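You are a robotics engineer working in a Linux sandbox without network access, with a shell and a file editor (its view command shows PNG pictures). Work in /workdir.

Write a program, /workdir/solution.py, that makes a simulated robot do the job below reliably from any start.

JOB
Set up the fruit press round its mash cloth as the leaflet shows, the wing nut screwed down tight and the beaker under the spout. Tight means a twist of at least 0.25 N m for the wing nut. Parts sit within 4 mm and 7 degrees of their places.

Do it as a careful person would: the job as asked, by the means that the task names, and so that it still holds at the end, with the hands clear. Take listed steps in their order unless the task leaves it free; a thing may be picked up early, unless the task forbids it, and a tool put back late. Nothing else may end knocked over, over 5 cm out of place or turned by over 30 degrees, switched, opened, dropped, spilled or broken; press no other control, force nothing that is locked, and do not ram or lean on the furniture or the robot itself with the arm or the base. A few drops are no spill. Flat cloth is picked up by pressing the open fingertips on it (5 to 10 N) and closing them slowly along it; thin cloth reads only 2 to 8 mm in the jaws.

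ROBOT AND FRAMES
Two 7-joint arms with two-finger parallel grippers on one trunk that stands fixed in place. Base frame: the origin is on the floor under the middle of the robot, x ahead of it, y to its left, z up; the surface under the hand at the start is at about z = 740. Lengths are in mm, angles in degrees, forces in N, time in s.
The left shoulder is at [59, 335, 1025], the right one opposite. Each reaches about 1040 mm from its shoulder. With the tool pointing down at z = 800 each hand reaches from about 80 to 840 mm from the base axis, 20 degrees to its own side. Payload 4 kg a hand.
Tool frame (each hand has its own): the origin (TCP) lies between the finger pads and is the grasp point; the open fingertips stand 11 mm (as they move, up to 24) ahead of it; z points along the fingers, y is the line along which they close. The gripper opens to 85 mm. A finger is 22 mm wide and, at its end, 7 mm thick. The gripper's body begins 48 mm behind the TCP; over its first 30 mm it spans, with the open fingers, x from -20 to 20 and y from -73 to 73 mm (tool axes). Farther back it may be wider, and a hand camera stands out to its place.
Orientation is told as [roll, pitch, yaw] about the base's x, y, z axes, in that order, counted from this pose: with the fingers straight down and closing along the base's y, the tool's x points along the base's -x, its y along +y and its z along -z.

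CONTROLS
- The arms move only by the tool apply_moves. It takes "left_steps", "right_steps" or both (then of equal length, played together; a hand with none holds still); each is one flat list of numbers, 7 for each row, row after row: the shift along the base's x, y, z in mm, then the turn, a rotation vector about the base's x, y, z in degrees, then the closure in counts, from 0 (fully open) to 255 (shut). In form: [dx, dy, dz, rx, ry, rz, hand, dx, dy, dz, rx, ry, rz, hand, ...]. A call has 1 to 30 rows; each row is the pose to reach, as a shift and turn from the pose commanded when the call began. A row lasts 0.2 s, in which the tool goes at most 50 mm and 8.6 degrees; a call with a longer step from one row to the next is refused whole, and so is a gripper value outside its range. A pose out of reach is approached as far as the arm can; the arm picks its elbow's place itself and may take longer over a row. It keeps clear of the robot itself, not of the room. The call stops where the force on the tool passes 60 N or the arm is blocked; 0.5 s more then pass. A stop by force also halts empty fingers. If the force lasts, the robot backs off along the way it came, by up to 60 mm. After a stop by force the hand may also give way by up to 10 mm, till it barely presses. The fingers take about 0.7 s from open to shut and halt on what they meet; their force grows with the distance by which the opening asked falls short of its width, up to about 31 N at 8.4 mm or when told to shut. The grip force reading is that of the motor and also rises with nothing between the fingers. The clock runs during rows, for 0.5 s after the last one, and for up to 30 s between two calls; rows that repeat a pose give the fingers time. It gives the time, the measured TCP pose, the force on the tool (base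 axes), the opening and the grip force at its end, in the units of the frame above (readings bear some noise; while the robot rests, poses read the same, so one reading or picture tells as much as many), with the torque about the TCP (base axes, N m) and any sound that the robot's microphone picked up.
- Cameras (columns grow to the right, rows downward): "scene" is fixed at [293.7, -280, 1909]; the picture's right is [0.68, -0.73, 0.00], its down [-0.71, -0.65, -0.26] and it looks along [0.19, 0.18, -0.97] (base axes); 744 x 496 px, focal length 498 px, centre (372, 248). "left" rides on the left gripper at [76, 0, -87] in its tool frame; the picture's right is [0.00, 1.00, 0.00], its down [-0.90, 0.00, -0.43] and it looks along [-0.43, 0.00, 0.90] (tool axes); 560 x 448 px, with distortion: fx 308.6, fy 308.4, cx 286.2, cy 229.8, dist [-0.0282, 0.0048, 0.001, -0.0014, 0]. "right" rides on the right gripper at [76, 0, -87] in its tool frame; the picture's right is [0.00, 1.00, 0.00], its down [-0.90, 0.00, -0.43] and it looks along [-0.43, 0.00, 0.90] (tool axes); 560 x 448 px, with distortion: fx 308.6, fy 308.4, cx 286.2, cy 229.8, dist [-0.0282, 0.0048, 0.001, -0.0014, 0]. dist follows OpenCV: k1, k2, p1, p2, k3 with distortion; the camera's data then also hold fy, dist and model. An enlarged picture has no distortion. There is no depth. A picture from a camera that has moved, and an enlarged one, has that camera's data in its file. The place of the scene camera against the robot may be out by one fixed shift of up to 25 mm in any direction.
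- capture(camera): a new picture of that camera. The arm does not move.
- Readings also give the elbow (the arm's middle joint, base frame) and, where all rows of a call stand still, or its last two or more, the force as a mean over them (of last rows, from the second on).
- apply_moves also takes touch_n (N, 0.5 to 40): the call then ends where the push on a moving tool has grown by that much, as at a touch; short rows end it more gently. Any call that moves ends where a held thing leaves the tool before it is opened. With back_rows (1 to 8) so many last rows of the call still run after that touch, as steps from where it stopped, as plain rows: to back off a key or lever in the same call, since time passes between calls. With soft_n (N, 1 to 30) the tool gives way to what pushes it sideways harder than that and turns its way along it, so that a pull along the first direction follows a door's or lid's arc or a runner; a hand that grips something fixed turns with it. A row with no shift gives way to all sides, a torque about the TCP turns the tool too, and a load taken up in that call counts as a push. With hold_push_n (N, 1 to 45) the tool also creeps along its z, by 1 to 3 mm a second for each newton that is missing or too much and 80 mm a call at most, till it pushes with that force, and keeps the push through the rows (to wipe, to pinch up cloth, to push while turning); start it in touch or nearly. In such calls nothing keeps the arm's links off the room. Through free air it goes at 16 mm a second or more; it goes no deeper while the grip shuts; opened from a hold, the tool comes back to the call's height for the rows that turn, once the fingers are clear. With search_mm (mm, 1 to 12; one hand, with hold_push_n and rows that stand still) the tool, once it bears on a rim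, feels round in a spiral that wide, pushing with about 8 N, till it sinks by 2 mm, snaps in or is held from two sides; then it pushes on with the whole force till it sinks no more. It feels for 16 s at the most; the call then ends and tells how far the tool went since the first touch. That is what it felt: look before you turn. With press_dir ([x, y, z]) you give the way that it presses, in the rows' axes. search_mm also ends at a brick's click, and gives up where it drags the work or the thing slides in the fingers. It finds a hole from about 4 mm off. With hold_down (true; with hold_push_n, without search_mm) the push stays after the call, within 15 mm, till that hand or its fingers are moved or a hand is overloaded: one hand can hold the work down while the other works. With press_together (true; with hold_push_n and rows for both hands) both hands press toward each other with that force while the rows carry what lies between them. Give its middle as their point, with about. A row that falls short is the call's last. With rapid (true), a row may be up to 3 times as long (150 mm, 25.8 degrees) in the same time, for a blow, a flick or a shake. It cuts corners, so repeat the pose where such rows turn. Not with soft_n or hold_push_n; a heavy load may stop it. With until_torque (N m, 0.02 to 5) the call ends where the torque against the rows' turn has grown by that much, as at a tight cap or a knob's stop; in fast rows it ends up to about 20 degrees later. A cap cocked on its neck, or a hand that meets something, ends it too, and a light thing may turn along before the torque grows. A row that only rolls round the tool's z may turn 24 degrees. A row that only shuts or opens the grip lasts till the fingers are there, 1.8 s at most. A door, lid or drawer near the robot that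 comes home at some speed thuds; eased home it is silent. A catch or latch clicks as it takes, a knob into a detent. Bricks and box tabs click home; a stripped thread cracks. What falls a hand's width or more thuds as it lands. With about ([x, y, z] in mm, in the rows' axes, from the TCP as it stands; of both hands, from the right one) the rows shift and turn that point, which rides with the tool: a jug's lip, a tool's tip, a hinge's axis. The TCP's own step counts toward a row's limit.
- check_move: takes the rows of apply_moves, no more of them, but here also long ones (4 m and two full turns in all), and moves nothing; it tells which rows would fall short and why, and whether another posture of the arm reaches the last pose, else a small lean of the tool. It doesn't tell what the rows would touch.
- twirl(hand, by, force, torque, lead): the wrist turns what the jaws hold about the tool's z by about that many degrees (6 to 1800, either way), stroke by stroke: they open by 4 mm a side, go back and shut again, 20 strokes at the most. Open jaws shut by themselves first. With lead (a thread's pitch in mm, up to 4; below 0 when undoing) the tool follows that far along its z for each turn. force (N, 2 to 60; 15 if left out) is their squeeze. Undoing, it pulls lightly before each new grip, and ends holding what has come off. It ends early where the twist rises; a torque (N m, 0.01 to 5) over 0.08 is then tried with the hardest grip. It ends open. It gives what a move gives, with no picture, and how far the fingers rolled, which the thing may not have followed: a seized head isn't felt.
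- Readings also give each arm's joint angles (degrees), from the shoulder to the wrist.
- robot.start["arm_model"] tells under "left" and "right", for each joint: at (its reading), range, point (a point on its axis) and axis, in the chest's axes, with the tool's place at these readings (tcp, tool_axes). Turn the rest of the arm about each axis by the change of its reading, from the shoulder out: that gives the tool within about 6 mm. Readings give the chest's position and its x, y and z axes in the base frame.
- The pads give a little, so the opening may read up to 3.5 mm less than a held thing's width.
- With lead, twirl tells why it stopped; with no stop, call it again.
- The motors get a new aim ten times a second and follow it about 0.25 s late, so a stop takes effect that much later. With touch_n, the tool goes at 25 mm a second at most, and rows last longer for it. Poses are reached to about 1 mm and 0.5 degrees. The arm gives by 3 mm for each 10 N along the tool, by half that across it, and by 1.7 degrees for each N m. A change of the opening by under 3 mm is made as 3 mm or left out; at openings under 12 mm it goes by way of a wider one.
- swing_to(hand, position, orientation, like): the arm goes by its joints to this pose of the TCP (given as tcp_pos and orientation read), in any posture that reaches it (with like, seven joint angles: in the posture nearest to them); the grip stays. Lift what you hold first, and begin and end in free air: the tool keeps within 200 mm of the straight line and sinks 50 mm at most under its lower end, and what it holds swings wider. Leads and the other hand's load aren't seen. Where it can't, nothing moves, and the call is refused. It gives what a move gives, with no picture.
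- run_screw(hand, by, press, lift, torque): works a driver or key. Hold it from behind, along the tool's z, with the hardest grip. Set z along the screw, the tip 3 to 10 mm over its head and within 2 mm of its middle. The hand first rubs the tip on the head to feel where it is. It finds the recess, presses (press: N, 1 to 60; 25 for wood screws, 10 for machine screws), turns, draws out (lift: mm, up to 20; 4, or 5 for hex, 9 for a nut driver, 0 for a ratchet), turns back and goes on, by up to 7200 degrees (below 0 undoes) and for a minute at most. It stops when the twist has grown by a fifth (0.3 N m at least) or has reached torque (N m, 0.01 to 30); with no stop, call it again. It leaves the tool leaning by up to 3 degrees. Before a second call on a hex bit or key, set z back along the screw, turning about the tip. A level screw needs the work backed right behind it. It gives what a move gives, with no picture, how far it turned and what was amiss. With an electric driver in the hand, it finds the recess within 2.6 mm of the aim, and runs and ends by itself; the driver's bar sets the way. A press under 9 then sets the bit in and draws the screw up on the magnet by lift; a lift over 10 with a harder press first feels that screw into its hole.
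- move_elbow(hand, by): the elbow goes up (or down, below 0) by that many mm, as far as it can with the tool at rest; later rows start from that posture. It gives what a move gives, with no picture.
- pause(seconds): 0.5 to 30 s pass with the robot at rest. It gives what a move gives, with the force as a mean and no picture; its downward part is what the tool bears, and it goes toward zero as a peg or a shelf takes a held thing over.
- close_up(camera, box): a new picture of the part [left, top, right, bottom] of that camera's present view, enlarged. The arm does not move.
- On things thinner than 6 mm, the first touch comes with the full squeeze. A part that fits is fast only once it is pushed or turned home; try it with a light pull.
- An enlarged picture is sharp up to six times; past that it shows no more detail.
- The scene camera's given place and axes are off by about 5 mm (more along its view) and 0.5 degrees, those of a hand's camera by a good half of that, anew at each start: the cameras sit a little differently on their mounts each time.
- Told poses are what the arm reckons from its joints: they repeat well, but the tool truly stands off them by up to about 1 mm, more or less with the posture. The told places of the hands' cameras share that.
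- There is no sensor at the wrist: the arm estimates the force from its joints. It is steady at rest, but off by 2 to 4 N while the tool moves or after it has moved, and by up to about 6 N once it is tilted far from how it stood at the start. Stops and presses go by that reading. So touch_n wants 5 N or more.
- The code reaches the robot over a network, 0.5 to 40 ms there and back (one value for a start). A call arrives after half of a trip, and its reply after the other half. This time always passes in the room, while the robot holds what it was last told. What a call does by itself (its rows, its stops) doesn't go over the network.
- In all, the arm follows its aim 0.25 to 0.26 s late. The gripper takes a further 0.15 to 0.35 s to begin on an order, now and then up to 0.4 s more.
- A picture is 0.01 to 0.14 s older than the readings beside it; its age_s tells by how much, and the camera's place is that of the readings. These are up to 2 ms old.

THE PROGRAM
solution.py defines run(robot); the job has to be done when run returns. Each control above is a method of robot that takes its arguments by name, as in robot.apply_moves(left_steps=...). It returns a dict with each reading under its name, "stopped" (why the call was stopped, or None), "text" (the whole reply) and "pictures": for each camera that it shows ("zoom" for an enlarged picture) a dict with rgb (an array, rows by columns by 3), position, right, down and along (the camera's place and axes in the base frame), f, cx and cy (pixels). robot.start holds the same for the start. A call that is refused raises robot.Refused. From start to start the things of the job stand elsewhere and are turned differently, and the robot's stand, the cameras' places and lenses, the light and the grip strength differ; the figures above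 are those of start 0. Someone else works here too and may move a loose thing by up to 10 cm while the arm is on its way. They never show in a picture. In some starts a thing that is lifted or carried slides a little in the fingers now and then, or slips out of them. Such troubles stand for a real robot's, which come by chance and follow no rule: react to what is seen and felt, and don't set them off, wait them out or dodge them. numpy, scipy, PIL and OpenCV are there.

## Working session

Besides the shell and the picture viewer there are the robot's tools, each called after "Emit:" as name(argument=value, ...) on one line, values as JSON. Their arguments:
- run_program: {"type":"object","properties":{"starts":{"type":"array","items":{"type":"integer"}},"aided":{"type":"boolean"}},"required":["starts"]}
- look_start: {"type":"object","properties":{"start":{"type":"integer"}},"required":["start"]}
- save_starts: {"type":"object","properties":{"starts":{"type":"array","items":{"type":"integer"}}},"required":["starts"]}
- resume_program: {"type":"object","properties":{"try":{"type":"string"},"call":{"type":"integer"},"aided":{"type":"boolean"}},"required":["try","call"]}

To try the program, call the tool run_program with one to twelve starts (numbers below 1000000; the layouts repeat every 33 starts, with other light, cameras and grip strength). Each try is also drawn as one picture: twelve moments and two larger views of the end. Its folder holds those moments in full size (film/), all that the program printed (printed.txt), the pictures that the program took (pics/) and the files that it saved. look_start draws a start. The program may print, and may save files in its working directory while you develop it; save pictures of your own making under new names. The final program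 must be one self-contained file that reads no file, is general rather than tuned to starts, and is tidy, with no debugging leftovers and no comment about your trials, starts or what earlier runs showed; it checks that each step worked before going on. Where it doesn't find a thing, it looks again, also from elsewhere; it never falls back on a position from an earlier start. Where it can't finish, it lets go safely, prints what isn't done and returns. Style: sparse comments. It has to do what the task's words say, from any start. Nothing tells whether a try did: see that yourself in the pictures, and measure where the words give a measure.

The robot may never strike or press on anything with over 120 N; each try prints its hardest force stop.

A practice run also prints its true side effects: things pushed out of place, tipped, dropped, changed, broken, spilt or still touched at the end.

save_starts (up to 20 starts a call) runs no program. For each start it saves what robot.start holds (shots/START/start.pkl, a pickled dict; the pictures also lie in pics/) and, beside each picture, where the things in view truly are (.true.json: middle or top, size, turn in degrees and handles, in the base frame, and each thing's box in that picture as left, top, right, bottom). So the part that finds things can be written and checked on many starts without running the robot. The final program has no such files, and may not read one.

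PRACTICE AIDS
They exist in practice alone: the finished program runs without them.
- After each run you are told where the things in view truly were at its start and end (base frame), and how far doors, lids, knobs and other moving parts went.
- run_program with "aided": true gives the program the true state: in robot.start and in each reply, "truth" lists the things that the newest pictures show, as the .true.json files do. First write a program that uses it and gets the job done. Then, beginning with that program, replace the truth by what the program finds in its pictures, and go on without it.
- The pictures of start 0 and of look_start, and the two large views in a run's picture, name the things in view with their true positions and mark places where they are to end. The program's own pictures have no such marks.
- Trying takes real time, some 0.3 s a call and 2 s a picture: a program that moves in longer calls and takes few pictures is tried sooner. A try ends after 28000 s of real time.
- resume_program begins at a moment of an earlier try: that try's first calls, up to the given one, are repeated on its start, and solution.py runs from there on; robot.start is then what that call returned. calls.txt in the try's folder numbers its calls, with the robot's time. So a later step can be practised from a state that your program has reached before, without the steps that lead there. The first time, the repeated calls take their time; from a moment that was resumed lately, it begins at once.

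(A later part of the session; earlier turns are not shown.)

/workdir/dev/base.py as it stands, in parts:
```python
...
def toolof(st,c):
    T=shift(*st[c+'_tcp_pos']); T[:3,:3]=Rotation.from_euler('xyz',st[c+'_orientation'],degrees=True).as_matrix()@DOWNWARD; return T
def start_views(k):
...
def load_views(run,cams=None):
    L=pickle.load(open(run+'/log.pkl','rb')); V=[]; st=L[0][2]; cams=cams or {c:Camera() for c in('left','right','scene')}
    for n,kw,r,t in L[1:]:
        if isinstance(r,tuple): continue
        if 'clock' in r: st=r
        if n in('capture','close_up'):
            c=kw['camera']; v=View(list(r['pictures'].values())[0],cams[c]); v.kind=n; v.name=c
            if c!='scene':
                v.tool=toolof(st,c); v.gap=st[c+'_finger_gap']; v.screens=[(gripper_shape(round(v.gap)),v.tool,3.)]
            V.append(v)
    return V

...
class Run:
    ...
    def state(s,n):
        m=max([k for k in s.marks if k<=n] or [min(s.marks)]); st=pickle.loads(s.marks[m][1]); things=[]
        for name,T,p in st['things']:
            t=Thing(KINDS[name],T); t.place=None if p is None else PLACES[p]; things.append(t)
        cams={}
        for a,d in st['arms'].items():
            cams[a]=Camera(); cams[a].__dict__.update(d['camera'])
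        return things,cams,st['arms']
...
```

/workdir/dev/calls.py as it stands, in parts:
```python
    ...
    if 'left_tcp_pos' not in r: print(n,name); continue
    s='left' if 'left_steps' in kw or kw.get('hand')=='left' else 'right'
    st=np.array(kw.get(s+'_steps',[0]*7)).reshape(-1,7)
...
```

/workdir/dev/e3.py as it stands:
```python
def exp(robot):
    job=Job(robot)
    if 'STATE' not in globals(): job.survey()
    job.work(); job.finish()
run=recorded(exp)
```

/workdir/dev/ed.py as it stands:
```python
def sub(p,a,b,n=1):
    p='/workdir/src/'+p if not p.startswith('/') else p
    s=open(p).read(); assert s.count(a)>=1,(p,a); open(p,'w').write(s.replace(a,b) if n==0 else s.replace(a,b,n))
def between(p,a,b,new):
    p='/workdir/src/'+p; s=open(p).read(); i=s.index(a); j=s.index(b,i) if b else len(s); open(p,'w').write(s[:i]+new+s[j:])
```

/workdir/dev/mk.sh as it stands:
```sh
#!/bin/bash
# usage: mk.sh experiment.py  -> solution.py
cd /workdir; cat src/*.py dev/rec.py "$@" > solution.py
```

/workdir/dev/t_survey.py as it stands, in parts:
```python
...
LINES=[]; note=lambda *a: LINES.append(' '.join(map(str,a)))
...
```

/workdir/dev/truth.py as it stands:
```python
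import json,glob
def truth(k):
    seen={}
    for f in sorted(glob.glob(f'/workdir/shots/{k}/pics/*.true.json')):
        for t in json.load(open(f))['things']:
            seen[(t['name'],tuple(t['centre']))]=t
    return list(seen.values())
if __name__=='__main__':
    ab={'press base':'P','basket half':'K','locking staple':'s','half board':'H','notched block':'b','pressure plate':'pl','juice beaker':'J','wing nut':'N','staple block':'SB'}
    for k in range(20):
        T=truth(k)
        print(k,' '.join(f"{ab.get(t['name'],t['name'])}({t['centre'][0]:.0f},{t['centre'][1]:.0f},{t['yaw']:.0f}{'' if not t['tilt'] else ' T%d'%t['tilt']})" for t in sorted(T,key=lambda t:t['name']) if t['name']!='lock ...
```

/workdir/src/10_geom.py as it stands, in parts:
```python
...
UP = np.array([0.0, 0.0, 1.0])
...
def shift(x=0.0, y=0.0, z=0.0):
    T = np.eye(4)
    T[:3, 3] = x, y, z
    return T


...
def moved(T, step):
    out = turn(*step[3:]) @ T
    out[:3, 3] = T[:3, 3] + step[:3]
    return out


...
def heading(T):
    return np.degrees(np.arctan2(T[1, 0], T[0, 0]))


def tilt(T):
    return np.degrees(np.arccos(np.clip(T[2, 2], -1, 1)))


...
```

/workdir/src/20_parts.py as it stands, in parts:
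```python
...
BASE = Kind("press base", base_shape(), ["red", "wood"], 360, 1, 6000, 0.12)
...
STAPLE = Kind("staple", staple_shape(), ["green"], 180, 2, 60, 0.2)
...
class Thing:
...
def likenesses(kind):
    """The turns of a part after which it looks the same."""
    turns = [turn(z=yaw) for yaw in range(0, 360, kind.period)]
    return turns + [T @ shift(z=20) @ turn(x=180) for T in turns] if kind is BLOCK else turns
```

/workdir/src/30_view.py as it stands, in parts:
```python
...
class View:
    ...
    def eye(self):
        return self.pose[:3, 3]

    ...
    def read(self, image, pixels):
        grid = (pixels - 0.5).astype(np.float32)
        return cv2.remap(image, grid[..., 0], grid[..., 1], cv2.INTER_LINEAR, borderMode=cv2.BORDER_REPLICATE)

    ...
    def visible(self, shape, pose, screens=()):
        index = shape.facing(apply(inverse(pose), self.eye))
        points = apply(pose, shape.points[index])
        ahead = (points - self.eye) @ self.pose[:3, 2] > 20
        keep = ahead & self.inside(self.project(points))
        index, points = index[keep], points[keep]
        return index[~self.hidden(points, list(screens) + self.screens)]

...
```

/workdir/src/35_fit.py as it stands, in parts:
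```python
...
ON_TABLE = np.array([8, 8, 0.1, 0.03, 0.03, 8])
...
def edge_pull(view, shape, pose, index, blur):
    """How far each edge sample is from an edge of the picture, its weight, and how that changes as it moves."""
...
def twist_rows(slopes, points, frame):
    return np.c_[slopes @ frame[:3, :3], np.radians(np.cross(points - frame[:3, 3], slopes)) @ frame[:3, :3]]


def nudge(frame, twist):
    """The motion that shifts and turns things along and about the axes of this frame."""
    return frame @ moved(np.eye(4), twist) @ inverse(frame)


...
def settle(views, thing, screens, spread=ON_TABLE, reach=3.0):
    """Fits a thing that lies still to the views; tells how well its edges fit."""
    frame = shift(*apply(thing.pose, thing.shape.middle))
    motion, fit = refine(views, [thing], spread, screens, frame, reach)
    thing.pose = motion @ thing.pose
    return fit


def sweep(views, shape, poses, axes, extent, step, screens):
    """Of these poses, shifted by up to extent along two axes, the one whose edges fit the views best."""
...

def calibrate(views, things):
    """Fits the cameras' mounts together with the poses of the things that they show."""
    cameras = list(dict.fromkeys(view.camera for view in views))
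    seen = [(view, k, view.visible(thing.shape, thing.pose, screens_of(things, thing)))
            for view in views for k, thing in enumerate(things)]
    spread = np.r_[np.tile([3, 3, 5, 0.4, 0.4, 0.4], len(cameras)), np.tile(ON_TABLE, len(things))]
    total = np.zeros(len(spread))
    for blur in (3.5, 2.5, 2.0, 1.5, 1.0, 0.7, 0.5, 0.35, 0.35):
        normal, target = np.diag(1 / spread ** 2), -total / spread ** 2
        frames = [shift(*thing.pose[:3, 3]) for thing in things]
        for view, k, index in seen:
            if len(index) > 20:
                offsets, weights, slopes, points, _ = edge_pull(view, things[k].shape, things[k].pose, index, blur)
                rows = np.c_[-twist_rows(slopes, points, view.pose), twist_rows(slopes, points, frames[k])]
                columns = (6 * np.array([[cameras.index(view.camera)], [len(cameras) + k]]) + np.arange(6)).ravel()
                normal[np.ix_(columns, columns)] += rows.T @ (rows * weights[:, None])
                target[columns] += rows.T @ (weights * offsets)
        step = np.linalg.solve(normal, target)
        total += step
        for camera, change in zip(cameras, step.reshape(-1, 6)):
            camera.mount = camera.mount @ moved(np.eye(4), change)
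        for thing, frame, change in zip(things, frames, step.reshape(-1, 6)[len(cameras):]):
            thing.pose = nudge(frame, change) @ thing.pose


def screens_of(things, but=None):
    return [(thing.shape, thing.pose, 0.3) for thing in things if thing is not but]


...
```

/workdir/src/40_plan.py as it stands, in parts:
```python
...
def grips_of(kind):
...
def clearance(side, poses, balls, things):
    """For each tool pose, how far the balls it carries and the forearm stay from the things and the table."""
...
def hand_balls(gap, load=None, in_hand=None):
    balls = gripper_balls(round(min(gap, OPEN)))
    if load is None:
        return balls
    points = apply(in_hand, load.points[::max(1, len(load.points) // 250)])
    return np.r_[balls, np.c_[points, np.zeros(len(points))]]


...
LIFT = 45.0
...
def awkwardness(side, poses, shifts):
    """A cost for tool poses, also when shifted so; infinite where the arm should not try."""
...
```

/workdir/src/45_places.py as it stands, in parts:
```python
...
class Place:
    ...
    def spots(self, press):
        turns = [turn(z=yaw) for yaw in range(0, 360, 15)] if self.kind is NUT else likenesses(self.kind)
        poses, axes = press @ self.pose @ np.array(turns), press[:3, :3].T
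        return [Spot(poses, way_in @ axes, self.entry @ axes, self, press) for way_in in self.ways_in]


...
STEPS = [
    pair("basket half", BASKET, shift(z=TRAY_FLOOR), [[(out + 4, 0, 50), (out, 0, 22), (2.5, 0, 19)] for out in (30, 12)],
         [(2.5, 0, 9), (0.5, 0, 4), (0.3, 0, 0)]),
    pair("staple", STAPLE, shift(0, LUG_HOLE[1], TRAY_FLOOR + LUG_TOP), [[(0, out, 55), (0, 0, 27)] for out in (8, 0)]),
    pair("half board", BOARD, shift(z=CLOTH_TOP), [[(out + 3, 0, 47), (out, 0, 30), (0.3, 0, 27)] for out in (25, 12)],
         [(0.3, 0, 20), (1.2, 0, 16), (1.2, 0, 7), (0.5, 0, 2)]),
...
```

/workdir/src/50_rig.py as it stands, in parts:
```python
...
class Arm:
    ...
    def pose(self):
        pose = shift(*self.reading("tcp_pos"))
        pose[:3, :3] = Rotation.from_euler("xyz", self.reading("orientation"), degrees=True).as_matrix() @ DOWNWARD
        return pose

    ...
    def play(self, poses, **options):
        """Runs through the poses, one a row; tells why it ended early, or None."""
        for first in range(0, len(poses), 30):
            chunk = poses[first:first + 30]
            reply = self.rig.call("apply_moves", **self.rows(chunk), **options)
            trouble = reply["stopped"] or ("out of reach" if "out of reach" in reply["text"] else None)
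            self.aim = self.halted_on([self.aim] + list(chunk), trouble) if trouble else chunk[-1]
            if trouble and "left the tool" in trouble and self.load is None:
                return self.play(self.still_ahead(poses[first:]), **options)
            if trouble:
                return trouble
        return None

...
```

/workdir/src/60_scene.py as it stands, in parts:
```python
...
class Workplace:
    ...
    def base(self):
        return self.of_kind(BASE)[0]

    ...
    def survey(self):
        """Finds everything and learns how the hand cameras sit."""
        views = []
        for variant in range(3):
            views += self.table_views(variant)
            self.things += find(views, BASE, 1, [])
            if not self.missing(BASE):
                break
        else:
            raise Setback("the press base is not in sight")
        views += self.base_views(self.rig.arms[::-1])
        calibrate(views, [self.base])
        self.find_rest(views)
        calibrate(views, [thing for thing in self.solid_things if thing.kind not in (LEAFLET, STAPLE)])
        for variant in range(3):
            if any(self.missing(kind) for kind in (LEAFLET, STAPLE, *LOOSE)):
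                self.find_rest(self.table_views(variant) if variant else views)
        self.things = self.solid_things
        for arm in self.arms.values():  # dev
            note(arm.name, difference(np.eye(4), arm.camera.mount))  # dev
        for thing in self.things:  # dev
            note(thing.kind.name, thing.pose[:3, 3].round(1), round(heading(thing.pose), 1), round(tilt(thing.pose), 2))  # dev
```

```bash
cd /workdir; awk -F'[][]' '$2<=52' runs/024_start16/notes.txt | grep -vE "    go |elbow" | cut -c1-100 | head -70; cat dev/t_survey.py
```

```text
[19]   press base [ 652. -107.] -83 0.75 e0.32 c0.85 n4.4
[19]   press base [ 653. -117.] -82 0.54 e0.33 c0.81 n4.4
[33]   leaflet [ 808. -401.] -1 1026 e0.43
[33]   basket half [705. 371.] -106 0.83 e0.57 c0.69 n3.6
[33]   basket half [764. 128.] 164 0.73 e0.44 c0.70 n9.0
[33]   basket half [767. 118.] 165 0.62 e0.32 c0.57 n9.0
[33]   basket half [510. 384.] -131 0.44 e0.10 c0.23 n3.2
[33]   basket half [764. 127.] -171 0.44 e0.36 c0.49 n9.4
[33]   basket half [ 546. -380.] 20 0.38 e0.16 c0.32 n5.4
[33]   basket half [764. 123.] 88 0.35 e0.20 c0.30 n7.5
[33]   basket half [ 538. -348.] 18 0.34 e0.13 c0.33 n6.2
[33]   basket half [ 519. -382.] -42 0.33 e0.17 c0.13 n4.7
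[33]   basket half [ 544. -359.] 18 0.33 e0.15 c0.38 n5.8
[33]   basket half [514. 357.] -97 0.32 e0.16 c0.38 n3.3
[33]   staple block [ 583. -372.] 90 0.83 e0.40 c0.65 n6.5
[33]   staple block [ 583. -383.] 90 0.80 e0.40 c0.67 n6.6
[33]   staple block [441. 180.] 94 0.56 e0.26 c0.62 n4.5
[33]   staple block [438. 188.] 93 0.50 e0.34 c0.63 n4.2
[33]   staple block [506. 322.] -4 0.46 e0.23 c0.50 n3.6
[33]   half board [459. 184.] -177 0.96 e0.64 c0.87 n4.7
[33]   half board [511. 344.] -93 0.95 e0.58 c0.83 n3.8
[33]   half board [466. 175.] -177 0.82 e0.33 c0.61 n5.2
[33]   half board [ 560. -369.] -1 0.56 e0.29 c0.54 n6.6
[33]   half board [ 608. -392.] 180 0.51 e0.28 c0.50 n6.9
[33]   half board [ 569. -363.] 0 0.50 e0.24 c0.30 n6.8
[33]   half board [ 603. -359.] 179 0.49 e0.23 c0.42 n6.2
[33]   half board [ 560. -395.] -1 0.47 e0.33 c0.54 n7.1
[33]   half board [ 602. -402.] 179 0.43 e0.25 c0.38 n7.0
[33]   half board [ 610. -408.] 178 0.33 e0.23 c0.52 n7.4
[33]   half board [ 553. -419.] -59 0.25 e0.19 c0.12 n6.5
[33]   half board [568.   5.] -82 0.20 e0.23 c0.48 n0.5
[33]   pressure plate [ 679. -578.] -9 0.98 e0.36 c0.68 n2.5
[33]   pressure plate [ 687. -589.] -7 0.93 e0.46 c0.71 n2.2
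[33]   notched block [ 498. -444.] 95 0.96 e0.38 c0.64 n5.4
[33]   notched block [ 409. -438.] 45 0.95 e0.42 c0.68 n3.7
[33]   notched block [ 421. -124.] 61 0.94 e0.30 c0.46 n7.1
[33]   notched block [ 396. -322.] 42 0.92 e0.38 c0.53 n4.9
[33]   notched block [ 412. -421.] 46 0.91 e0.31 c0.33 n4.3
[33]   notched block [ 395. -311.] 42 0.91 e0.35 c0.45 n4.9
[33]   notched block [ 421. -135.] 60 0.90 e0.37 c0.56 n7.3
[33]   notched block [ 404. -311.] 43 0.90 e0.30 c0.53 n5.0
[33]   notched block [ 497. -433.] 95 0.89 e0.31 c0.59 n5.7
[33]   notched block [ 507. -429.] 95 0.83 e0.23 c0.29 n5.7
[33]   notched block [ 594. -401.] 89 0.75 e0.30 c0.30 n8.0
[33]   notched block [708.  17.] 8 0.71 e0.24 c0.48 n4.0
[33]   notched block [ 568. -401.] 91 0.70 e0.30 c0.42 n6.9
[33]   notched block [ 601. -410.] 89 0.69 e0.20 c0.29 n8.2
[33]   notched block [ 577. -396.] 90 0.65 e0.29 c0.10 n7.2
[33]   notched block [572.  -3.] 8 0.61 e0.24 c0.47 n3.7
[33]   notched block [515. -11.] 7 0.54 e0.24 c0.43 n1.9
[33]   notched block [ 569. -361.] 89 0.49 e0.29 c0.38 n6.0
[33]   notched block [ 599. -367.] 94 0.47 e0.26 c0.28 n7.0
[33]   notched block [801. 211.] 53 0.33 e0.11 c0.04 n3.3
[33]   notched block [ 582. -415.] 106 0.31 e0.25 c0.11 n7.5
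[33]   notched block [ 421. -124.] 61 0.94 e0.30 c0.46 n7.1
[33]   notched block [ 396. -322.] 42 0.92 e0.38 c0.53 n4.9
[33]   notched block [ 395. -311.] 42 0.91 e0.35 c0.45 n4.9
[33]   notched block [ 421. -135.] 60 0.90 e0.37 c0.56 n7.3
[33]   notched block [ 404. -311.] 43 0.90 e0.30 c0.53 n5.0
[33]   notched block [ 594. -401.] 89 0.75 e0.30 c0.30 n8.0
[33]   notched block [708.  17.] 8 0.71 e0.24 c0.48 n4.0
[33]   notched block [ 568. -401.] 91 0.70 e0.30 c0.42 n6.9
[33]   notched block [ 601. -410.] 89 0.69 e0.20 c0.29 n8.2
[33]   notched block [ 577. -396.] 90 0.65 e0.29 c0.10 n7.2
[33]   notched block [572.  -3.] 8 0.61 e0.24 c0.47 n3.7
[33]   notched block [515. -11.] 7 0.54 e0.24 c0.43 n1.9
[33]   notched block [ 569. -361.] 89 0.49 e0.29 c0.38 n6.0
[33]   notched block [ 599. -367.] 94 0.47 e0.26 c0.28 n7.0
[33]   notched block [801. 211.] 53 0.33 e0.11 c0.04 n3.3
[33]   notched block [ 582. -415.] 106 0.31 e0.25 c0.11 n7.5
# replays the survey on logged views
exec(open('/workdir/dev/base.py').read())
class Fake:
    start={f'{s}_{k}':v for s in SIDES for k,v in (('tcp_pos',[400,0,1000]),('orientation',[0,0,0]))}
LINES=[]; note=lambda *a: LINES.append(' '.join(map(str,a)))
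for r in sys.argv[1:]:
    d=rundir(r); k=int(d.split('start')[1]); job=Job(Fake()); cams={a.name:a.camera for a in job.rig.arms}; cams['scene']=Camera()
    V=[v for v in load_views(d,cams) if v.name!='scene'][:14]; LINES.clear(); t0=time.time()
    for v in V[:8]: v.learn_cast()
    job.table_views=lambda variant=0: [] if variant else V[:8]
    job.base_views=lambda arms: V[8:]
    try: job.survey()
    except Exception as e: print('EXC',repr(e))
    T=[(KK[n],P) for n,P in tposes(k)] if k<20 else []
    miss=[K.name for K in (LEAFLET,STAPLE,*LOOSE) if job.missing(K)]
    bad=[(t.kind.name,t.pose[:2,3].round()) for t in job.things if any(K is t.kind for K,P in T) and not any(K is t.kind and np.linalg.norm(P[:2,3]-t.pose[:2,3])<4 for K,P in T)]
    nut=sorted((tuple(map(float,re.search(r'e(\S+) c(\S+) n(\S+)',l).groups())) for l in LINES if l.startswith('  wing nut')),key=lambda a:-a[0]*a[1]*min(a[2]/.5,1))
    print(r,'missing',miss,'bad',bad,'nut',nut[:3],[l for l in LINES if l.startswith('  leaflet')][:1],f'{time.time()-t0:.0f}s',flush=True)
```

```bash
cd /workdir; python - <<'E'
exec(open('/workdir/dev/ed.py').read())
between('35_fit.py',"def calibrate(views, things):","def screens_of(",'''def calibrate(views, things, slack=0.0):
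    """Fits the cameras' mounts together with the poses of the things, which may show up to slack out of place."""
    cameras = list(dict.fromkeys(view.camera for view in views))
    seen = []
    for view, (k, thing) in itertools.product(views, enumerate(things)):
        screens = screens_of(things, thing)
        index = view.visible(thing.shape, thing.pose, screens)
        if len(index) > 20:
            shown = sweep([view], thing.shape, [thing.pose], view.pose[:3, :2].T, slack, 1.5, screens)
            seen.append((view, k, index, shown[:3, 3] - thing.pose[:3, 3]))
    spread = np.r_[np.tile([3, 3, 5, 0.4, 0.4, 0.4], len(cameras)), np.tile(ON_TABLE, len(things))]
    total = np.zeros(len(spread))
    for step, blur in enumerate((2.5, 3.0, 2.5, 2.0, 1.5, 1.0, 0.7, 0.5, 0.35, 0.35)):
        normal, target = np.diag(1 / spread ** 2), -total / spread ** 2
        frames = [shift(*thing.pose[:3, 3]) for thing in things]
        for view, k, index, lead in seen:
            lead = lead * (step == 0)
            offsets, weights, slopes, points, _ = edge_pull(view, things[k].shape, shift(*lead) @ things[k].pose, index, blur)
            rows = np.c_[-twist_rows(slopes, points, view.pose), twist_rows(slopes, points, frames[k])]
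            columns = (6 * np.array([[cameras.index(view.camera)], [len(cameras) + k]]) + np.arange(6)).ravel()
            normal[np.ix_(columns, columns)] += rows.T @ (rows * weights[:, None])
            target[columns] += rows.T @ (weights * (offsets + slopes @ lead))
        changes = np.linalg.solve(normal, target)
        total += changes
        for camera, change in zip(cameras, changes.reshape(-1, 6)):
            camera.mount = camera.mount @ moved(np.eye(4), change)
        for thing, frame, change in zip(things, frames, changes.reshape(-1, 6)[len(cameras):]):
            thing.pose = nudge(frame, change) @ thing.pose


''')
sub('60_scene.py',"calibrate(views, [self.base])","calibrate(views, [self.base], 18)")
sub('/workdir/dev/t_survey.py',"    print(r,'missing',miss,'bad',bad,'nut',nut[:3],[l for l in LINES if l.startswith('  leaflet')][:1],","    err=[(job.base.pose-P)[:2,3] for K,P in T if K is BASE]; bf=[round(float(settle([v],Thing(BASE,job.base.pose),screens_of(job.things,job.base),np.full(6,.01),.4)),2) for v in V[8:]]\n    print(r,'missing',miss,'bad',bad,'base',err,bf,")
E
(python dev/t_survey.py 024_start16 024_start1/ 024_start3 024_start4 024_start11 024_start5 023_start16 2>&1 | cut -c1-250) & (python dev/t_survey.py 023_start9 020_start0 009_start10 009_start2 020_start16 023_start3 2>&1 | cut -c1-250); wait
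```

```text
024_start16 missing [] bad [] base [array([ 1.91, -1.46])] [0.84, 0.8, 0.73, 0.7, 0.85, 0.43] 34s
Traceback (most recent call last):
  File "/workdir/dev/t_survey.py", line 7, in <module>
    d=rundir(r); k=int(d.split('start')[1]); job=Job(Fake()); cams={a.name:a.camera for a in job.rig.arms}; cams['scene']=Camera()
                   ~~~^^^^^^^^^^^^^^^^^^^^^
ValueError: invalid literal for int() with base 10: '1/calls.txt'
023_start9 missing [] bad [] base [array([ 0.47, -0.42])] [0.84, 0.87, 0.83, 0.92, 0.89, 0.86] 36s
020_start0 missing [] bad [] base [array([-0.79, -0.02])] [0.9, 0.9, 0.87, 0.85, 0.87, 0.86] 23s
009_start10 missing [] bad [] base [array([-0.37,  0.25])] [0.82, 0.91, 0.81, 0.73, 0.87, 0.76] 22s
009_start2 missing [] bad [] base [array([0.23, 0.13])] [0.89, 0.9, 0.77, 0.61, 0.8, 0.69] 25s
020_start16 missing [] bad [] base [array([ 1.88, -1.02])] [0.76, 0.84, 0.76, 0.69, 0.89, 0.7] 23s
023_start3 missing [] bad [] base [array([-1.55,  0.48])] [0.78, 0.52, 0.92, 0.89, 0.0, 0.0] 23s
```

```bash
cd /workdir; sed -i 's#def rundir(r): return .*#def rundir(r): return sorted(glob.glob(f"/workdir/runs/{r}") or glob.glob(f"/workdir/runs/{r}*"))[0]#' dev/base.py; (python dev/t_survey.py 024_start1 024_start3 024_start4 024_start11 2>&1 | cut -c1-250) & (python dev/t_survey.py 024_start5 023_start16 023_start4 023_start1 2>&1 | cut -c1-250); wait; python dev/t_plan.py 1
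```

```text
024_start1 missing [] bad [] base [array([-0.34, -0.58])] [0.81, 0.85, 0.79, 0.78, 0.86, 0.73] 38s
024_start3 missing [] bad [] base [array([-1.58,  0.43])] [0.8, 0.86, 0.86, 0.89, 0.9, 0.85] 36s
024_start4 missing [] bad [] base [array([-0.57,  1.14])] [0.91, 0.89, 0.87, 0.75, 0.88, 0.84] 38s
024_start11 missing [] bad [] base [array([-0.4 , -0.54])] [0.8, 0.89, 0.77, 0.7, 0.76, 0.63] 39s
024_start5 missing [] bad [] base [array([-0.44, -0.36])] [0.8, 0.84, 0.84, 0.91, 0.91, 0.86] 37s
023_start16 missing [] bad [] base [array([ 1.53, -0.87])] [0.77, 0.86, 0.74, 0.73, 0.83, 0.71] 35s
023_start4 missing [] bad [] base [array([-0.73,  1.15])] [0.88, 0.89, 0.87, 0.81, 0.88, 0.86] 36s
023_start1 missing [] bad [] base [array([-0.13, -0.64])] [0.8, 0.83, 0.81, 0.86, 0.87, 0.76] 40s
1 bas:L0.8/24 bas:L2.8/40 sta:R1.9/16 sta:R4.4/32w6 hal:R2.6/32 hal:R3.9/40 low:R1.1/16 low:L1.4/20 upp:R3.0/40 upp:R3.5/24 pre:R1.5/24 win:R1.0/24 bea:L0.7/24 span 24 1.8 24s
```

```bash
cd /workdir; cat > /tmp/t4.py <<'E'
exec(open('/workdir/dev/base.py').read())
R=Run('024_start1')
things,cams,arms=R.state(121)
base=[t for t in things if t.kind is BASE][0]
S=[t for t in things if t.kind is STAPLE]
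for t in S: print(t.pose[:3,3],heading(t.pose),t.place is not None)
place=[p for p in STEPS[1] if not any(t.place is p for t in things)][0]
sp=place.spots(base.pose)[1]
print('goal',sp.poses[0][:3,3],heading(sp.poses[0]))
for t in S:
  others=[x for x in things if x is not t]
  for side in (1,-1):
    rows=[]
    for g in grips_of(STAPLE):
        src=t.pose@np.array(likenesses(STAPLE))
        ta=awkwardness(side,src@g.pose,[LIFT*UP]); pa=awkwardness(side,sp.poses@g.pose,sp.way_in)
        if np.isfinite(ta.min()) and np.isfinite(pa.min()):
            j=pa.argmin(); i=ta.argmin()
            tool=sp.poses[j]@g.pose
            rows.append((g.width,round(180-tilt(tool)),round(g.cost,2),round(ta.min(),1),round(pa.min(),1),clearance(side,[tool],hand_balls(g.width),others)[0].round(1),clearance(side,[tool],hand_balls(g.width+6),others)[0].round(1),clearance(side,[src[i]@g.pose],hand_balls(g.width+9),others)[0].round(1)))
    print(t.place is not None,side,len(rows)); 
    for r in sorted(rows,key=lambda r:-min(r[5],r[6]+1,r[7]))[:5]: print('   ',*r)
E
python /tmp/t4.py
```

```text
[ 732.92 -107.41  901.86] -11.744849050684937 True
[ 730.47 -228.28  770.42] 87.50926931628229 False
goal [763.81  42.06 902.06] -11.915030474128192
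True 1 48
    6 24 1.79 3.3 4.0 3.2 0.3 -0.5
    6 24 1.79 1.8 0.3 3.2 0.3 -0.5
    6 24 1.79 1.8 0.3 3.2 0.3 -0.5
    6 24 1.79 3.3 4.0 3.2 0.3 -0.5
    6 32 1.68 2.5 3.4 3.0 0.1 -0.8
True -1 128
    6 48 0.8 2.8 2.8 -0.6 -0.3 -0.8
    6 48 0.8 0.8 0.8 -0.6 -0.3 -0.8
    6 32 1.68 2.3 3.3 3.0 0.1 -0.8
    6 32 1.68 0.3 1.3 3.0 0.1 -0.8
    6 32 1.68 0.3 1.3 3.0 0.1 -0.8
False 1 0
False -1 80
    6 32 1.68 2.4 3.3 3.0 0.1 5.2
    6 32 1.68 0.4 1.3 3.0 0.1 5.2
    6 32 1.68 0.4 1.3 3.0 0.1 5.2
    6 32 1.68 2.4 3.3 3.0 0.1 5.2
    6 40 1.55 2.6 2.6 2.3 -0.1 3.9
```

```bash
cd /workdir; cat > dev/t_drops.py <<'E'
exec(open('/workdir/dev/base.py').read())
for d in sorted(glob.glob('/workdir/runs/0[2-9]*')):
    if len(sys.argv)>1 and d.split('/')[-1]<sys.argv[1]: continue
    try: L=pickle.load(open(d+'/log.pkl','rb'))
    except Exception: continue
    for i,(n,kw,r,t) in enumerate(L):
        if isinstance(r,dict) and r.get('stopped') and 'left the tool' in r['stopped']:
            side='left' if 'left_steps' in kw else 'right'
            prev=[l[2] for l in L[:i] if isinstance(l[2],dict) and 'clock' in l[2]]
            # find grasp moment: last call where closure went up
            g=[j for j in range(i) if L[j][0]=='apply_moves' and side+'_steps' in L[j][1] and L[j][1][side+'_steps'][6]<L[i][1][side+'_steps'][6]]
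            j=g[-1]+1; gr=L[j][2]
            print(d.split('/')[-1],i,r['stopped'][:22],'gap before',prev[-1][side+'_finger_gap'],'after',r[side+'_finger_gap'],'z',r[side+'_tcp_pos'][2],'grasp z',gr[side+'_tcp_pos'][2],'dxy',np.hypot(*np.subtract(r[side+'_tcp_pos'],gr[side+'_tcp_pos'])[:2]).round(),'dt',round(r['clock']-gr['clock'],1),re.findall(r'[Ss]ound[^\n]*|thud[^\n]*',r['text'])[:1])
E
python dev/t_drops.py | cut -c1-200
```

```text
020_start0 284 stopped in row 9 (righ gap before 30.0 after 0.0 z 950.9 grasp z 774.5 dxy 201.0 dt 5.3 ['thud']
020_start0 499 stopped in row 4 (righ gap before 46.8 after 48.5 z 988.9 grasp z 1079.9 dxy 583.0 dt 1055.4 []
020_start0 516 stopped in row 2 (righ gap before 41.2 after 48.0 z 989.4 grasp z 1079.9 dxy 584.0 dt 1084.2 []
020_start0 518 stopped in row 4 (righ gap before 49.5 after 48.5 z 989.8 grasp z 1079.9 dxy 583.0 dt 1091.0 []Traceback (most recent call last):
  File "/workdir/dev/t_drops.py", line 12, in <module>
    j=g[-1]+1; gr=L[j][2]
      ~^^^^
IndexError: list index out of range
```

```bash
cd /workdir; sed -i 's/^            j=g\[-1\]+1/            if not g or prev[-1][side+"_finger_gap"]-r[side+"_finger_gap"]<3: continue\n            j=g[-1]+1/' dev/t_drops.py; python dev/t_drops.py | cut -c1-200; python - <<'E'
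import pickle
L=pickle.load(open('/workdir/runs/024_start1/log.pkl','rb'))
print(L[43][2]['text'][:900])
for i in (39,42,47,48,50):
    r=L[i][2]
    print(i,L[i][0],[(t['name'][:6],t['centre'],t['yaw'],t['tilt']) for t in r.get('truth',[]) if 'basket' in t['name']] if isinstance(r.get('truth'),list) else str(r.get('truth'))[:300])
E
```

```text
020_start0 284 stopped in row 9 (righ gap before 30.0 after 0.0 z 950.9 grasp z 774.5 dxy 201.0 dt 5.3 ['thud']
024_start1 43 stopped in row 5 (left gap before 7.7 after 0.0 z 931.2 grasp z 840.1 dxy 4.0 dt 4.7 []
clock: 103.5
left_tcp_pos: [682.2, 433.5, 931.2]
left_orientation: [-0.2, 23.9, -87.4]
left_force: [-0.9, -0.2, 2.0]
left_wrist_torque: [-0.08, -0.31, -0.16]
left_finger_gap: 0.0
left_grasp_force: 23.8
left_joint angles: [10.2, 51.1, 20.7, 54.3, 8.1, 76.6, -91.4]
left_elbow: [384.9, 278.1, 1286.8]
right_tcp_pos: [400.2, -570.0, 1080.4]
right_orientation: [0.1, -0.1, -140.1]
right_force: [0.3, 1.1, -0.9]
right_wrist_torque: [-0.2, -0.08, 0.16]
right_finger_gap: 85.1
right_grasp_force: 0.1
right_joint angles: [-31.5, 14.2, 5.0, 83.6, -1.1, 82.1, 76.5]
right_elbow: [146.0, -389.0, 1432.9]
left joints allow a turn about the tool's z of: [290.0, -110.0]
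chest position: [-0.2, -0.0, 1024.8]
chest axes: [[1.0, 0.0, 0.0], [0.0, 1.0, 0.0], [0.0, 0.0, 1.0]]
stopped in row 5 (left hand): the held thing left the tool; the commanded pose is now the measured one
39 capture [('basket', [670.0, 256.0, 786.0], 82.0, 0), ('basket', [652.0, 428.0, 786.0], -21.0, 1)]
42 capture [('basket', [670.0, 256.0, 786.0], 82.0, 0), ('basket', [652.0, 427.0, 832.0], -21.0, 1)]
47 apply_moves [('basket', [670.0, 256.0, 786.0], 82.0, 0), ('basket', [642.0, 440.0, 786.0], -22.0, 0)]
48 capture [('basket', [670.0, 256.0, 786.0], 82.0, 0), ('basket', [642.0, 440.0, 786.0], -22.0, 0)]
50 move_elbow [('basket', [670.0, 256.0, 786.0], 82.0, 0), ('basket', [642.0, 440.0, 786.0], -22.0, 0)]
```

```bash
cd /workdir; dev/mk.sh dev/e3.py; python -c "import ast;ast.parse(open('solution.py').read())"
```

```text
(no output)
```

Emit:
run_program(starts=[6,7,8,10,12,13,14,15,17,18,19,2], aided=true)

```text
start 6: the simulator could not run this start; take another

start 7: the program ran to its end; ended at 829 s after 381 calls; force stops 0; side effects: none; picture: runs/025_start7/film.png
truly, at the start (base frame, mm): press base middle [637.0, 91.0, 863.0], turned -94.0 degrees; basket half middle [647.0, 295.0, 786.0], turned 112.0 degrees; locking staple middle [746.0, -93.0, 767.0], turned -115.0 degrees; basket half middle [680.0, 475.0, 786.0], turned -100.0 degrees; locking staple middle [719.0, -151.0, 767.0], turned -115.0 degrees; half board middle [483.0, 283.0, 753.0], turned -95.0 degrees; half board middle [471.0, 464.0, 753.0], turned -150.0 degrees; notched block middle [416.0, 154.0, 750.0], turned 49.0 degrees; notched block middle [439.0, 59.0, 750.0], turned -88.0 degrees; notched block middle [437.0, -124.0, 750.0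], turned 30.0 degrees; notched block middle [463.0, -216.0, 750.0], turned -24.0 degrees; pressure plate middle [472.0, -334.0, 750.0], turned -85.0 degrees; juice beaker middle [555.0, -122.0, 766.0], turned 5.0 degrees; wing nut middle [601.0, -216.0, 755.0], turned 151.0 degrees
truly, at the end (base frame, mm): press base middle [637.0, 91.0, 863.0], turned -94.0 degrees; basket half middle [667.0, 122.0, 864.0], turned 87.0 degrees; locking staple middle [741.0, 85.0, 899.0], turned -93.0 degrees; basket half middle [663.0, 56.0, 864.0], turned -94.0 degrees; locking staple middle [589.0, 94.0, 899.0], turned -93.0 degrees; half board middle [664.0, 61.0, 901.0], turned -94.0 degrees; half board middle [667.0, 117.0, 901.0], turned 86.0 degrees; notched block middle [664.0, 66.0, 932.0], turned 177.0 degrees; notched block middle [641.0, 91.0, 918.0], turned 87.0 degrees; notched block middle [689.0, 87.0, 918.0], turned -93.0 degrees; notched block middle [666.0, 113.0, 932.0], turned -3.0 degrees; pressure plate middle [665.0, 89.0, 952.0], turned -84.0 degrees; juice beaker middle [540.0, 97.0, 780.0], turned 149.0 degrees; wing nut middle [665.0, 89.0, 977.0], turned 87.0 degrees
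The fruit press is set up.
calls 381 real time 1586 cpu 126

start 8: the simulator could not run this start; take another

start 10: the simulator could not run this start; take another

start 12: the simulator could not run this start; take another

start 13: the program ran to its end; ended at 911 s after 404 calls; force stops 0; side effects: none; picture: runs/025_start13/film.png
truly, at the start (base frame, mm): press base middle [628.0, -22.0, 863.0], turned -93.0 degrees; basket half middle [481.0, 229.0, 786.0], turned -92.0 degrees; locking staple middle [692.0, -186.0, 767.0], turned -92.0 degrees; basket half middle [684.0, 345.0, 786.0], turned 180.0 degrees; locking staple middle [689.0, -250.0, 767.0], turned -92.0 degrees; half board middle [500.0, 339.0, 753.0], turned 53.0 degrees; half board middle [349.0, 409.0, 753.0], turned -163.0 degrees; notched block middle [436.0, -1.0, 750.0], turned -77.0 degrees; notched block middle [421.0, -381.0, 750.0], turned -10.0 degrees; notched block middle [597.0, -273.0, 750.0], turned 121.0 degrees; notched block middle [743.0, -279.0, 750.0], turned 95.0 degrees; pressure plate middle [463.0, -227.0, 750.0], turned -121.0 degrees; juice beaker middle [520.0, -344.0, 766.0], turned -149.0 degrees; wing nut middle [556.0, -503.0, 755.0], turned -176.0 degrees; staple block middle [690.0, -218.0, 755.0], turned -92.0 degrees
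truly, at the end (base frame, mm): press base middle [628.0, -22.0, 863.0], turned -93.0 degrees; basket half middle [654.0, -56.0, 864.0], turned -93.0 degrees; locking staple middle [732.0, -27.0, 899.0], turned -91.0 degrees; basket half middle [657.0, 10.0, 864.0], turned 87.0 degrees; locking staple middle [580.0, -18.0, 899.0], turned -91.0 degrees; half board middle [657.0, 5.0, 901.0], turned 87.0 degrees; half board middle [654.0, -51.0, 901.0], turned -93.0 degrees; notched block middle [632.0, -22.0, 918.0], turned 86.0 degrees; notched block middle [654.0, -47.0, 932.0], turned 177.0 degrees; notched block middle [680.0, -24.0, 918.0], turned 87.0 degrees; notched block middle [657.0, 1.0, 932.0], turned -3.0 degrees; pressure plate middle [655.0, -23.0, 952.0], turned 162.0 degrees; juice beaker middle [530.0, -18.0, 780.0], turned 104.0 degrees; wing nut middle [655.0, -23.0, 977.0], turned 144.0 degrees
Setback: the fingers did not get hold of the notched block
The fruit press is set up.
calls 404 real time 1636 cpu 132

start 14: the program ran to its end; ended at 846 s after 380 calls; force stops 0; side effects: none; picture: runs/025_start14/film.png
truly, at the start (base frame, mm): press base middle [603.0, 80.0, 863.0], turned -90.0 degrees; basket half middle [697.0, 277.0, 786.0], turned 84.0 degrees; locking staple middle [637.0, -148.0, 767.0], turned -91.0 degrees; basket half middle [658.0, 469.0, 786.0], turned 152.0 degrees; locking staple middle [635.0, -212.0, 767.0], turned -91.0 degrees; half board middle [496.0, 310.0, 753.0], turned 8.0 degrees; half board middle [466.0, 448.0, 753.0], turned -116.0 degrees; notched block middle [447.0, -124.0, 750.0], turned 98.0 degrees; notched block middle [711.0, -174.0, 750.0], turned -48.0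 degrees; notched block middle [558.0, -172.0, 750.0], turned 30.0 degrees; notched block middle [630.0, -76.0, 750.0], turned 20.0 degrees; pressure plate middle [449.0, -284.0, 750.0], turned -111.0 degrees; juice beaker middle [662.0, -331.0, 766.0], turned 45.0 degrees; wing nut middle [487.0, -370.0, 755.0], turned -7.0 degrees; staple block middle [636.0, -180.0, 755.0], turned -91.0 degrees
truly, at the end (base frame, mm): press base middle [603.0, 80.0, 863.0], turned -90.0 degrees; basket half middle [630.0, 113.0, 864.0], turned 90.0 degrees; locking staple middle [706.0, 80.0, 899.0], turned -90.0 degrees; basket half middle [631.0, 47.0, 864.0], turned -90.0 degrees; locking staple middle [554.0, 79.0, 899.0], turned -90.0 degrees; half board middle [631.0, 52.0, 901.0], turned -90.0 degrees; half board middle [630.0, 108.0, 901.0], turned 90.0 degrees; notched block middle [606.0, 80.0, 918.0], turned 90.0 degrees; notched block middle [630.0, 57.0, 932.0], turned 1.0 degrees; notched block middle [630.0, 104.0, 932.0], turned 0.0 degrees; notched block middle [654.0, 80.0, 918.0], turned -90.0 degrees; pressure plate middle [631.0, 80.0, 952.0], turned -89.0 degrees; juice beaker middle [504.0, 81.0, 780.0], turned -102.0 degrees; wing nut middle [630.0, 80.0, 977.0], turned 19.0 degrees
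The fruit press is set up.
calls 380 real time 1579 cpu 127

start 15: the program ran to its end; ended at 876 s after 390 calls; force stops 0; side effects: none; picture: runs/025_start15/film.png
truly, at the start (base frame, mm): press base middle [630.0, 71.0, 863.0], turned -96.0 degrees; basket half middle [545.0, 252.0, 786.0], turned -93.0 degrees; locking staple middle [637.0, -181.0, 767.0], turned -104.0 degrees; basket half middle [637.0, 372.0, 786.0], turned 82.0 degrees; locking staple middle [621.0, -243.0, 767.0], turned -104.0 degrees; half board middle [399.0, 95.0, 753.0], turned 55.0 degrees; half board middle [487.0, 394.0, 753.0], turned -173.0 degrees; notched block middle [485.0, -109.0, 750.0], turned -1.0 degrees; notched block middle [558.0, -188.0, 750.0], turned -74.0 degrees; notched block middle [571.0, -367.0, 750.0], turned -60.0 degrees; notched block middle [697.0, -338.0, 750.0], turned 162.0 degrees; pressure plate middle [405.0, -410.0, 750.0], turned -65.0 degrees; juice beaker middle [447.0, -223.0, 766.0], turned -19.0 degrees; wing nut middle [717.0, -152.0, 755.0], turned 80.0 degrees; staple block middle [629.0, -212.0, 755.0], turned -104.0 degrees
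truly, at the end (base frame, mm): press base middle [630.0, 71.0, 863.0], turned -96.0 degrees; basket half middle [654.0, 36.0, 864.0], turned -96.0 degrees; locking staple middle [734.0, 60.0, 899.0], turned -97.0 degrees; basket half middle [662.0, 101.0, 864.0], turned 84.0 degrees; locking staple middle [582.0, 77.0, 899.0], turned -97.0 degrees; half board middle [654.0, 41.0, 901.0], turned -97.0 degrees; half board middle [660.0, 96.0, 901.0], turned 84.0 degrees; notched block middle [634.0, 71.0, 918.0], turned 84.0 degrees; notched block middle [660.0, 92.0, 932.0], turned -6.0 degrees; notched block middle [681.0, 66.0, 918.0], turned 83.0 degrees; notched block middle [655.0, 45.0, 932.0], turned 174.0 degrees; pressure plate middle [657.0, 69.0, 952.0], turned 75.0 degrees; juice beaker middle [532.0, 81.0, 780.0], turned 13.0 degrees; wing nut middle [657.0, 68.0, 977.0], turned -25.0 degrees
The fruit press is set up.
calls 390 real time 1614 cpu 122

start 17: the program ran to its end; ended at 875 s after 394 calls; force stops 0; side effects: none; picture: runs/025_start17/film.png
truly, at the start (base frame, mm): press base middle [635.0, 33.0, 863.0], turned -93.0 degrees; basket half middle [736.0, 219.0, 786.0], turned -99.0 degrees; locking staple middle [719.0, -167.0, 767.0], turned -80.0 degrees; basket half middle [680.0, 399.0, 786.0], turned -118.0 degrees; locking staple middle [730.0, -230.0, 767.0], turned -80.0 degrees; half board middle [559.0, 238.0, 753.0], turned 134.0 degrees; half board middle [508.0, 381.0, 753.0], turned -79.0 degrees; notched block middle [498.0, -358.0, 750.0], turned 65.0 degrees; notched block middle [793.0, -153.0, 750.0], turned -107.0 degrees; notched block middle [862.0, 73.0, 750.0], turned 147.0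 degrees; notched block middle [671.0, -391.0, 750.0], turned 19.0 degrees; pressure plate middle [613.0, -235.0, 750.0], turned -89.0 degrees; juice beaker middle [486.0, -207.0, 766.0], turned 32.0 degrees; wing nut middle [783.0, -397.0, 755.0], turned -88.0 degrees; staple block middle [724.0, -199.0, 755.0], turned -80.0 degrees
truly, at the end (base frame, mm): press base middle [635.0, 33.0, 863.0], turned -93.0 degrees; basket half middle [662.0, -1.0, 864.0], turned -92.0 degrees; locking staple middle [739.0, 29.0, 899.0], turned -93.0 degrees; basket half middle [665.0, 65.0, 864.0], turned 88.0 degrees; locking staple middle [587.0, 36.0, 899.0], turned -93.0 degrees; half board middle [664.0, 61.0, 901.0], turned 88.0 degrees; half board middle [662.0, 5.0, 901.0], turned -92.0 degrees; notched block middle [687.0, 32.0, 918.0], turned 88.0 degrees; notched block middle [663.0, 8.0, 932.0], turned 178.0 degrees; notched block middle [665.0, 56.0, 932.0], turned 178.0 degrees; notched block middle [639.0, 34.0, 918.0], turned 88.0 degrees; pressure plate middle [663.0, 32.0, 952.0], turned -27.0 degrees; juice beaker middle [537.0, 36.0, 780.0], turned 67.0 degrees; wing nut middle [663.0, 32.0, 977.0], turned -29.0 degrees
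The fruit press is set up.
calls 394 real time 1607 cpu 122

start 18: the simulator could not run this start; take another

start 19: the simulator could not run this start; take another

start 2: the simulator could not run this start; take another
```

```bash
cd /workdir; ls runs | grep ^025; ls runs/025_start6 runs/025_start2 2>/dev/null | head; free -g | head -2; du -sh runs; df -h /workdir | tail -1; grep -E "SETBACK|gripped stop|gripped None gap [0-9]\.[0-9] of 14" runs/025_start*/notes.txt runs/024_start11/notes.txt | cut -c1-200
```

```text
025_start10
025_start12
025_start13
025_start14
025_start15
025_start17
025_start18
025_start19
025_start2
025_start6
025_start7
025_start8
runs/025_start2:
notes.txt
pics
printed.txt
solution.py

runs/025_start6:
notes.txt
pics
printed.txt
               total        used        free      shared  buff/cache   available
Mem:               3           0           3           0           0           3
3.9G	runs
/dev/vda        252G  5.4G   76G   7% /
runs/025_start13/notes.txt:[160]   gripped None gap 0.0 of 14 force [ 0.7 -1.7  0.6] off [ 0.07  0.05 -0.15 -0.13 -0.13  0.31]
runs/025_start13/notes.txt:[162] SETBACK the fingers did not get hold of the notched block
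runs/024_start11/notes.txt:[141]   gripped None gap 0.0 of 14 force [ 2.7 -1.6  1.9] off [-0.29  0.36 -0.28 -0.08  0.15 -0.15]
runs/024_start11/notes.txt:[143] SETBACK the fingers did not get hold of the half board
runs/024_start11/notes.txt:[394] SETBACK the beaker does not seem to sit right
runs/024_start11/notes.txt:[418] SETBACK, trying again: the beaker has shifted in the fingers
```

```bash
cd /workdir; for s in 2 6 8 10 12 18 19; do echo "$s: $(wc -l < runs/025_start$s/notes.txt) $(tail -n1 runs/025_start$s/notes.txt | cut -c1-80) | $(cat runs/025_start$s/printed.txt | tail -n 2| cut -c1-200) | $(stat -c %y runs/025_start$s/notes.txt | cut -c12-19)"; done; dmesg 2>/dev/null | tail -3; awk -F'[][]' '$2>=154 && $2<=185' runs/025_start13/notes.txt | grep -E "===|confirm|gripped|gone|SETB" | cut -c1-150;  awk -F'[][]' '$2>=134 && $2<=165 || $2>=375' runs/024_start11/notes.txt | grep -E "===|confirm|gripped|gone|SETB|VERIFY be|lowered|let go|hold|grasp" | cut -c1-150
```

```text
2: 19 [31]   leaflet [ 808. -245.] -4 1067 e0.63 |  | 18:09:24
6: 30 [33]   basket half [ 568. -157.] -30 0.23 e0.16 c0.08 n8.1 |  | 18:19:41
8: 24 [33]   basket half [596. 240.] -174 0.48 e0.16 c0.32 n5.6 |  | 18:19:45
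10: 20 [31]   leaflet [ 806. -233.] -4 1150 e0.68 |  | 18:09:27
12: 24 [33]   basket half [489. 227.] -50 0.46 e0.18 c0.26 n8.0 |  | 18:09:47
18: 21 [34]   leaflet [ 861. -207.] 3 1190 e0.75 |  | 18:19:19
19: 21 [33]   leaflet [ 798. -220.] 3 1127 e0.60 |  | 18:19:20
[154] === lower block right cost 1.1 width 14 lean 8 clock 327.9
[157] confirm notched block [  5.11 -11.7    0.    -0.     0.    -0.6 ] e0.31 c0.38
[160]   gripped None gap 0.0 of 14 force [ 0.7 -1.7  0.6] off [ 0.07  0.05 -0.15 -0.13 -0.13  0.31]
[162] SETBACK the fingers did not get hold of the notched block
[170] gone: notched block [439.94 -10.81 739.96] e0.32 c(np.float32(0.29044393), np.float32(1.0981416))
[174] === lower block right cost 0.9 width 14 lean 8 clock 388.0
[177] confirm notched block [ 0.97 -0.52  0.07  0.    0.    0.17] e0.89 c0.97
[180]   gripped None gap 14.1 of 14 force [-0.2 -0.8  1.6] off [-0.32  0.06  0.38 -0.03  0.2  -0.26]
[134]   let go: gap 20.1 force [-0.2 -1.5  1.7] way [-23.51  -0.05  53.02]
[136] === half board left cost 1.9 width 14 lean 8 clock 254.6
[138] confirm half board [-0.33  0.94 -0.09  0.   -0.    0.53] e0.83 c0.98
[141]   gripped None gap 0.0 of 14 force [ 2.7 -1.6  1.9] off [-0.29  0.36 -0.28 -0.08  0.15 -0.15]
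[143] SETBACK the fingers did not get hold of the half board
[150] gone: half board [604.8  380.25 739.89] e0.00 c(np.float32(0.0), np.float32(0.8262677))
[154] === half board left cost 1.9 width 14 lean 8 clock 286.2
[156] confirm half board [-0.14  0.99 -0.02  0.   -0.    0.13] e0.83 c0.97
[159]   gripped None gap 13.9 of 14 force [-1.8  0.2  0.3] off [ 0.01 -0.07  0.11  0.03  0.11  0.02]
[160]   grasp [ 0.05 -0.12  0.15  0.1  -0.22 -0.15] e0.83
[163]   hold [ 0.04 -0.12  0.17  0.11 -0.26 -0.15] e0.75/0.78/0.78 gap 13.9 f [ 0.8 -0.9  0. ]
[375] === beaker right cost 3.1 width 7 lean 24 clock 701.8
[377] confirm beaker [-0.54  1.73 -0.18 -0.01 -0.01 -0.03] e0.88 c0.89
[380]   gripped None gap 7.9 of 7 force [0.1 0.8 1. ] off [-0.15  0.6   0.22  0.07  0.27 -0.28]
[381]   grasp [-0.9   1.   -0.08  0.24  0.37 -0.37] e0.92
[384]   hold [-0.92  1.03 -0.08  0.25  0.37 -0.37] e0.93/0.94/0.95 gap 7.9 f [0.3 0.2 0.2]
[387]   hold [-0.92  1.01 -0.08  0.26  0.37 -0.37] e0.90/0.90/0.91 gap 7.9 f [ 0.8 -0.2 -1.3]
[390]   hold [-0.93  1.01 -0.08  0.27  0.37 -0.37] e0.91/0.92/0.85 gap 7.9 f [ 1.3  1.2 -1.4]
[391]   lowered:  left 0.3 force [ 1.6 -1.   0.5] lag [ 0.22  0.38  1.29  0.07  0.33 -0.1 ]
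[392]   let go: gap 12.9 force [-0.9  1.6 -2.1] way [-12.3  -42.92  37.02]
[394] VERIFY beaker 2.3 mm 0.0 deg e0.19/0.10
[394] SETBACK the beaker does not seem to sit right
[401] VERIFY beaker 3.6 mm 6.0 deg e0.39/0.39
[406] === beaker right cost 3.4 width 7 lean 24 clock 760.1
[408] confirm beaker [ 0.11 -5.98  0.05 -0.   -0.   -5.88] e0.84 c0.00
[411]   gripped None gap 8.2 of 7 force [ 2.4 -0.4 -1.2] off [ 0.1   0.23  1.01  0.27 -0.08  0.06]
[412]   grasp [-1.18  1.03 -0.79  0.8   0.39 -0.42] e0.77
[416]   hold [-1.16  0.95 -0.78  0.76  0.38 -0.4 ] e0.24/0.28/0.38 gap 11.2 f [  5.    0.5 -15.3]
[418]   hold [-3.73  0.68  3.67  1.53 15.08 -0.26] e0.55/0.63/0.85 gap 6.3 f [-0.7  0.1 -1.9]
[418] SETBACK, trying again: the beaker has shifted in the fingers
[420]   hold [-3.74  0.7   3.68  1.49 15.07 -0.28] e0.83/0.85/0.85 gap 6.3 f [ 0.2  1.1 -1.2]
[423]   hold [-3.75  0.69  3.67  1.5  15.04 -0.3 ] e0.81/0.82/0.82 gap 6.3 f [ 1.6 -0.3 -0.8]
[424]   lowered:  left -0.2 force [ 0.7 -0.2 -0.5] lag [-0.11  0.6   0.85  0.06  0.06  0.07]
[425]   let go: gap 12.9 force [ 0.8 -1.1 -0.8] way [ 0.  0. 58.]
[427] VERIFY beaker 0.7 mm 0.1 deg e0.83/0.77
```

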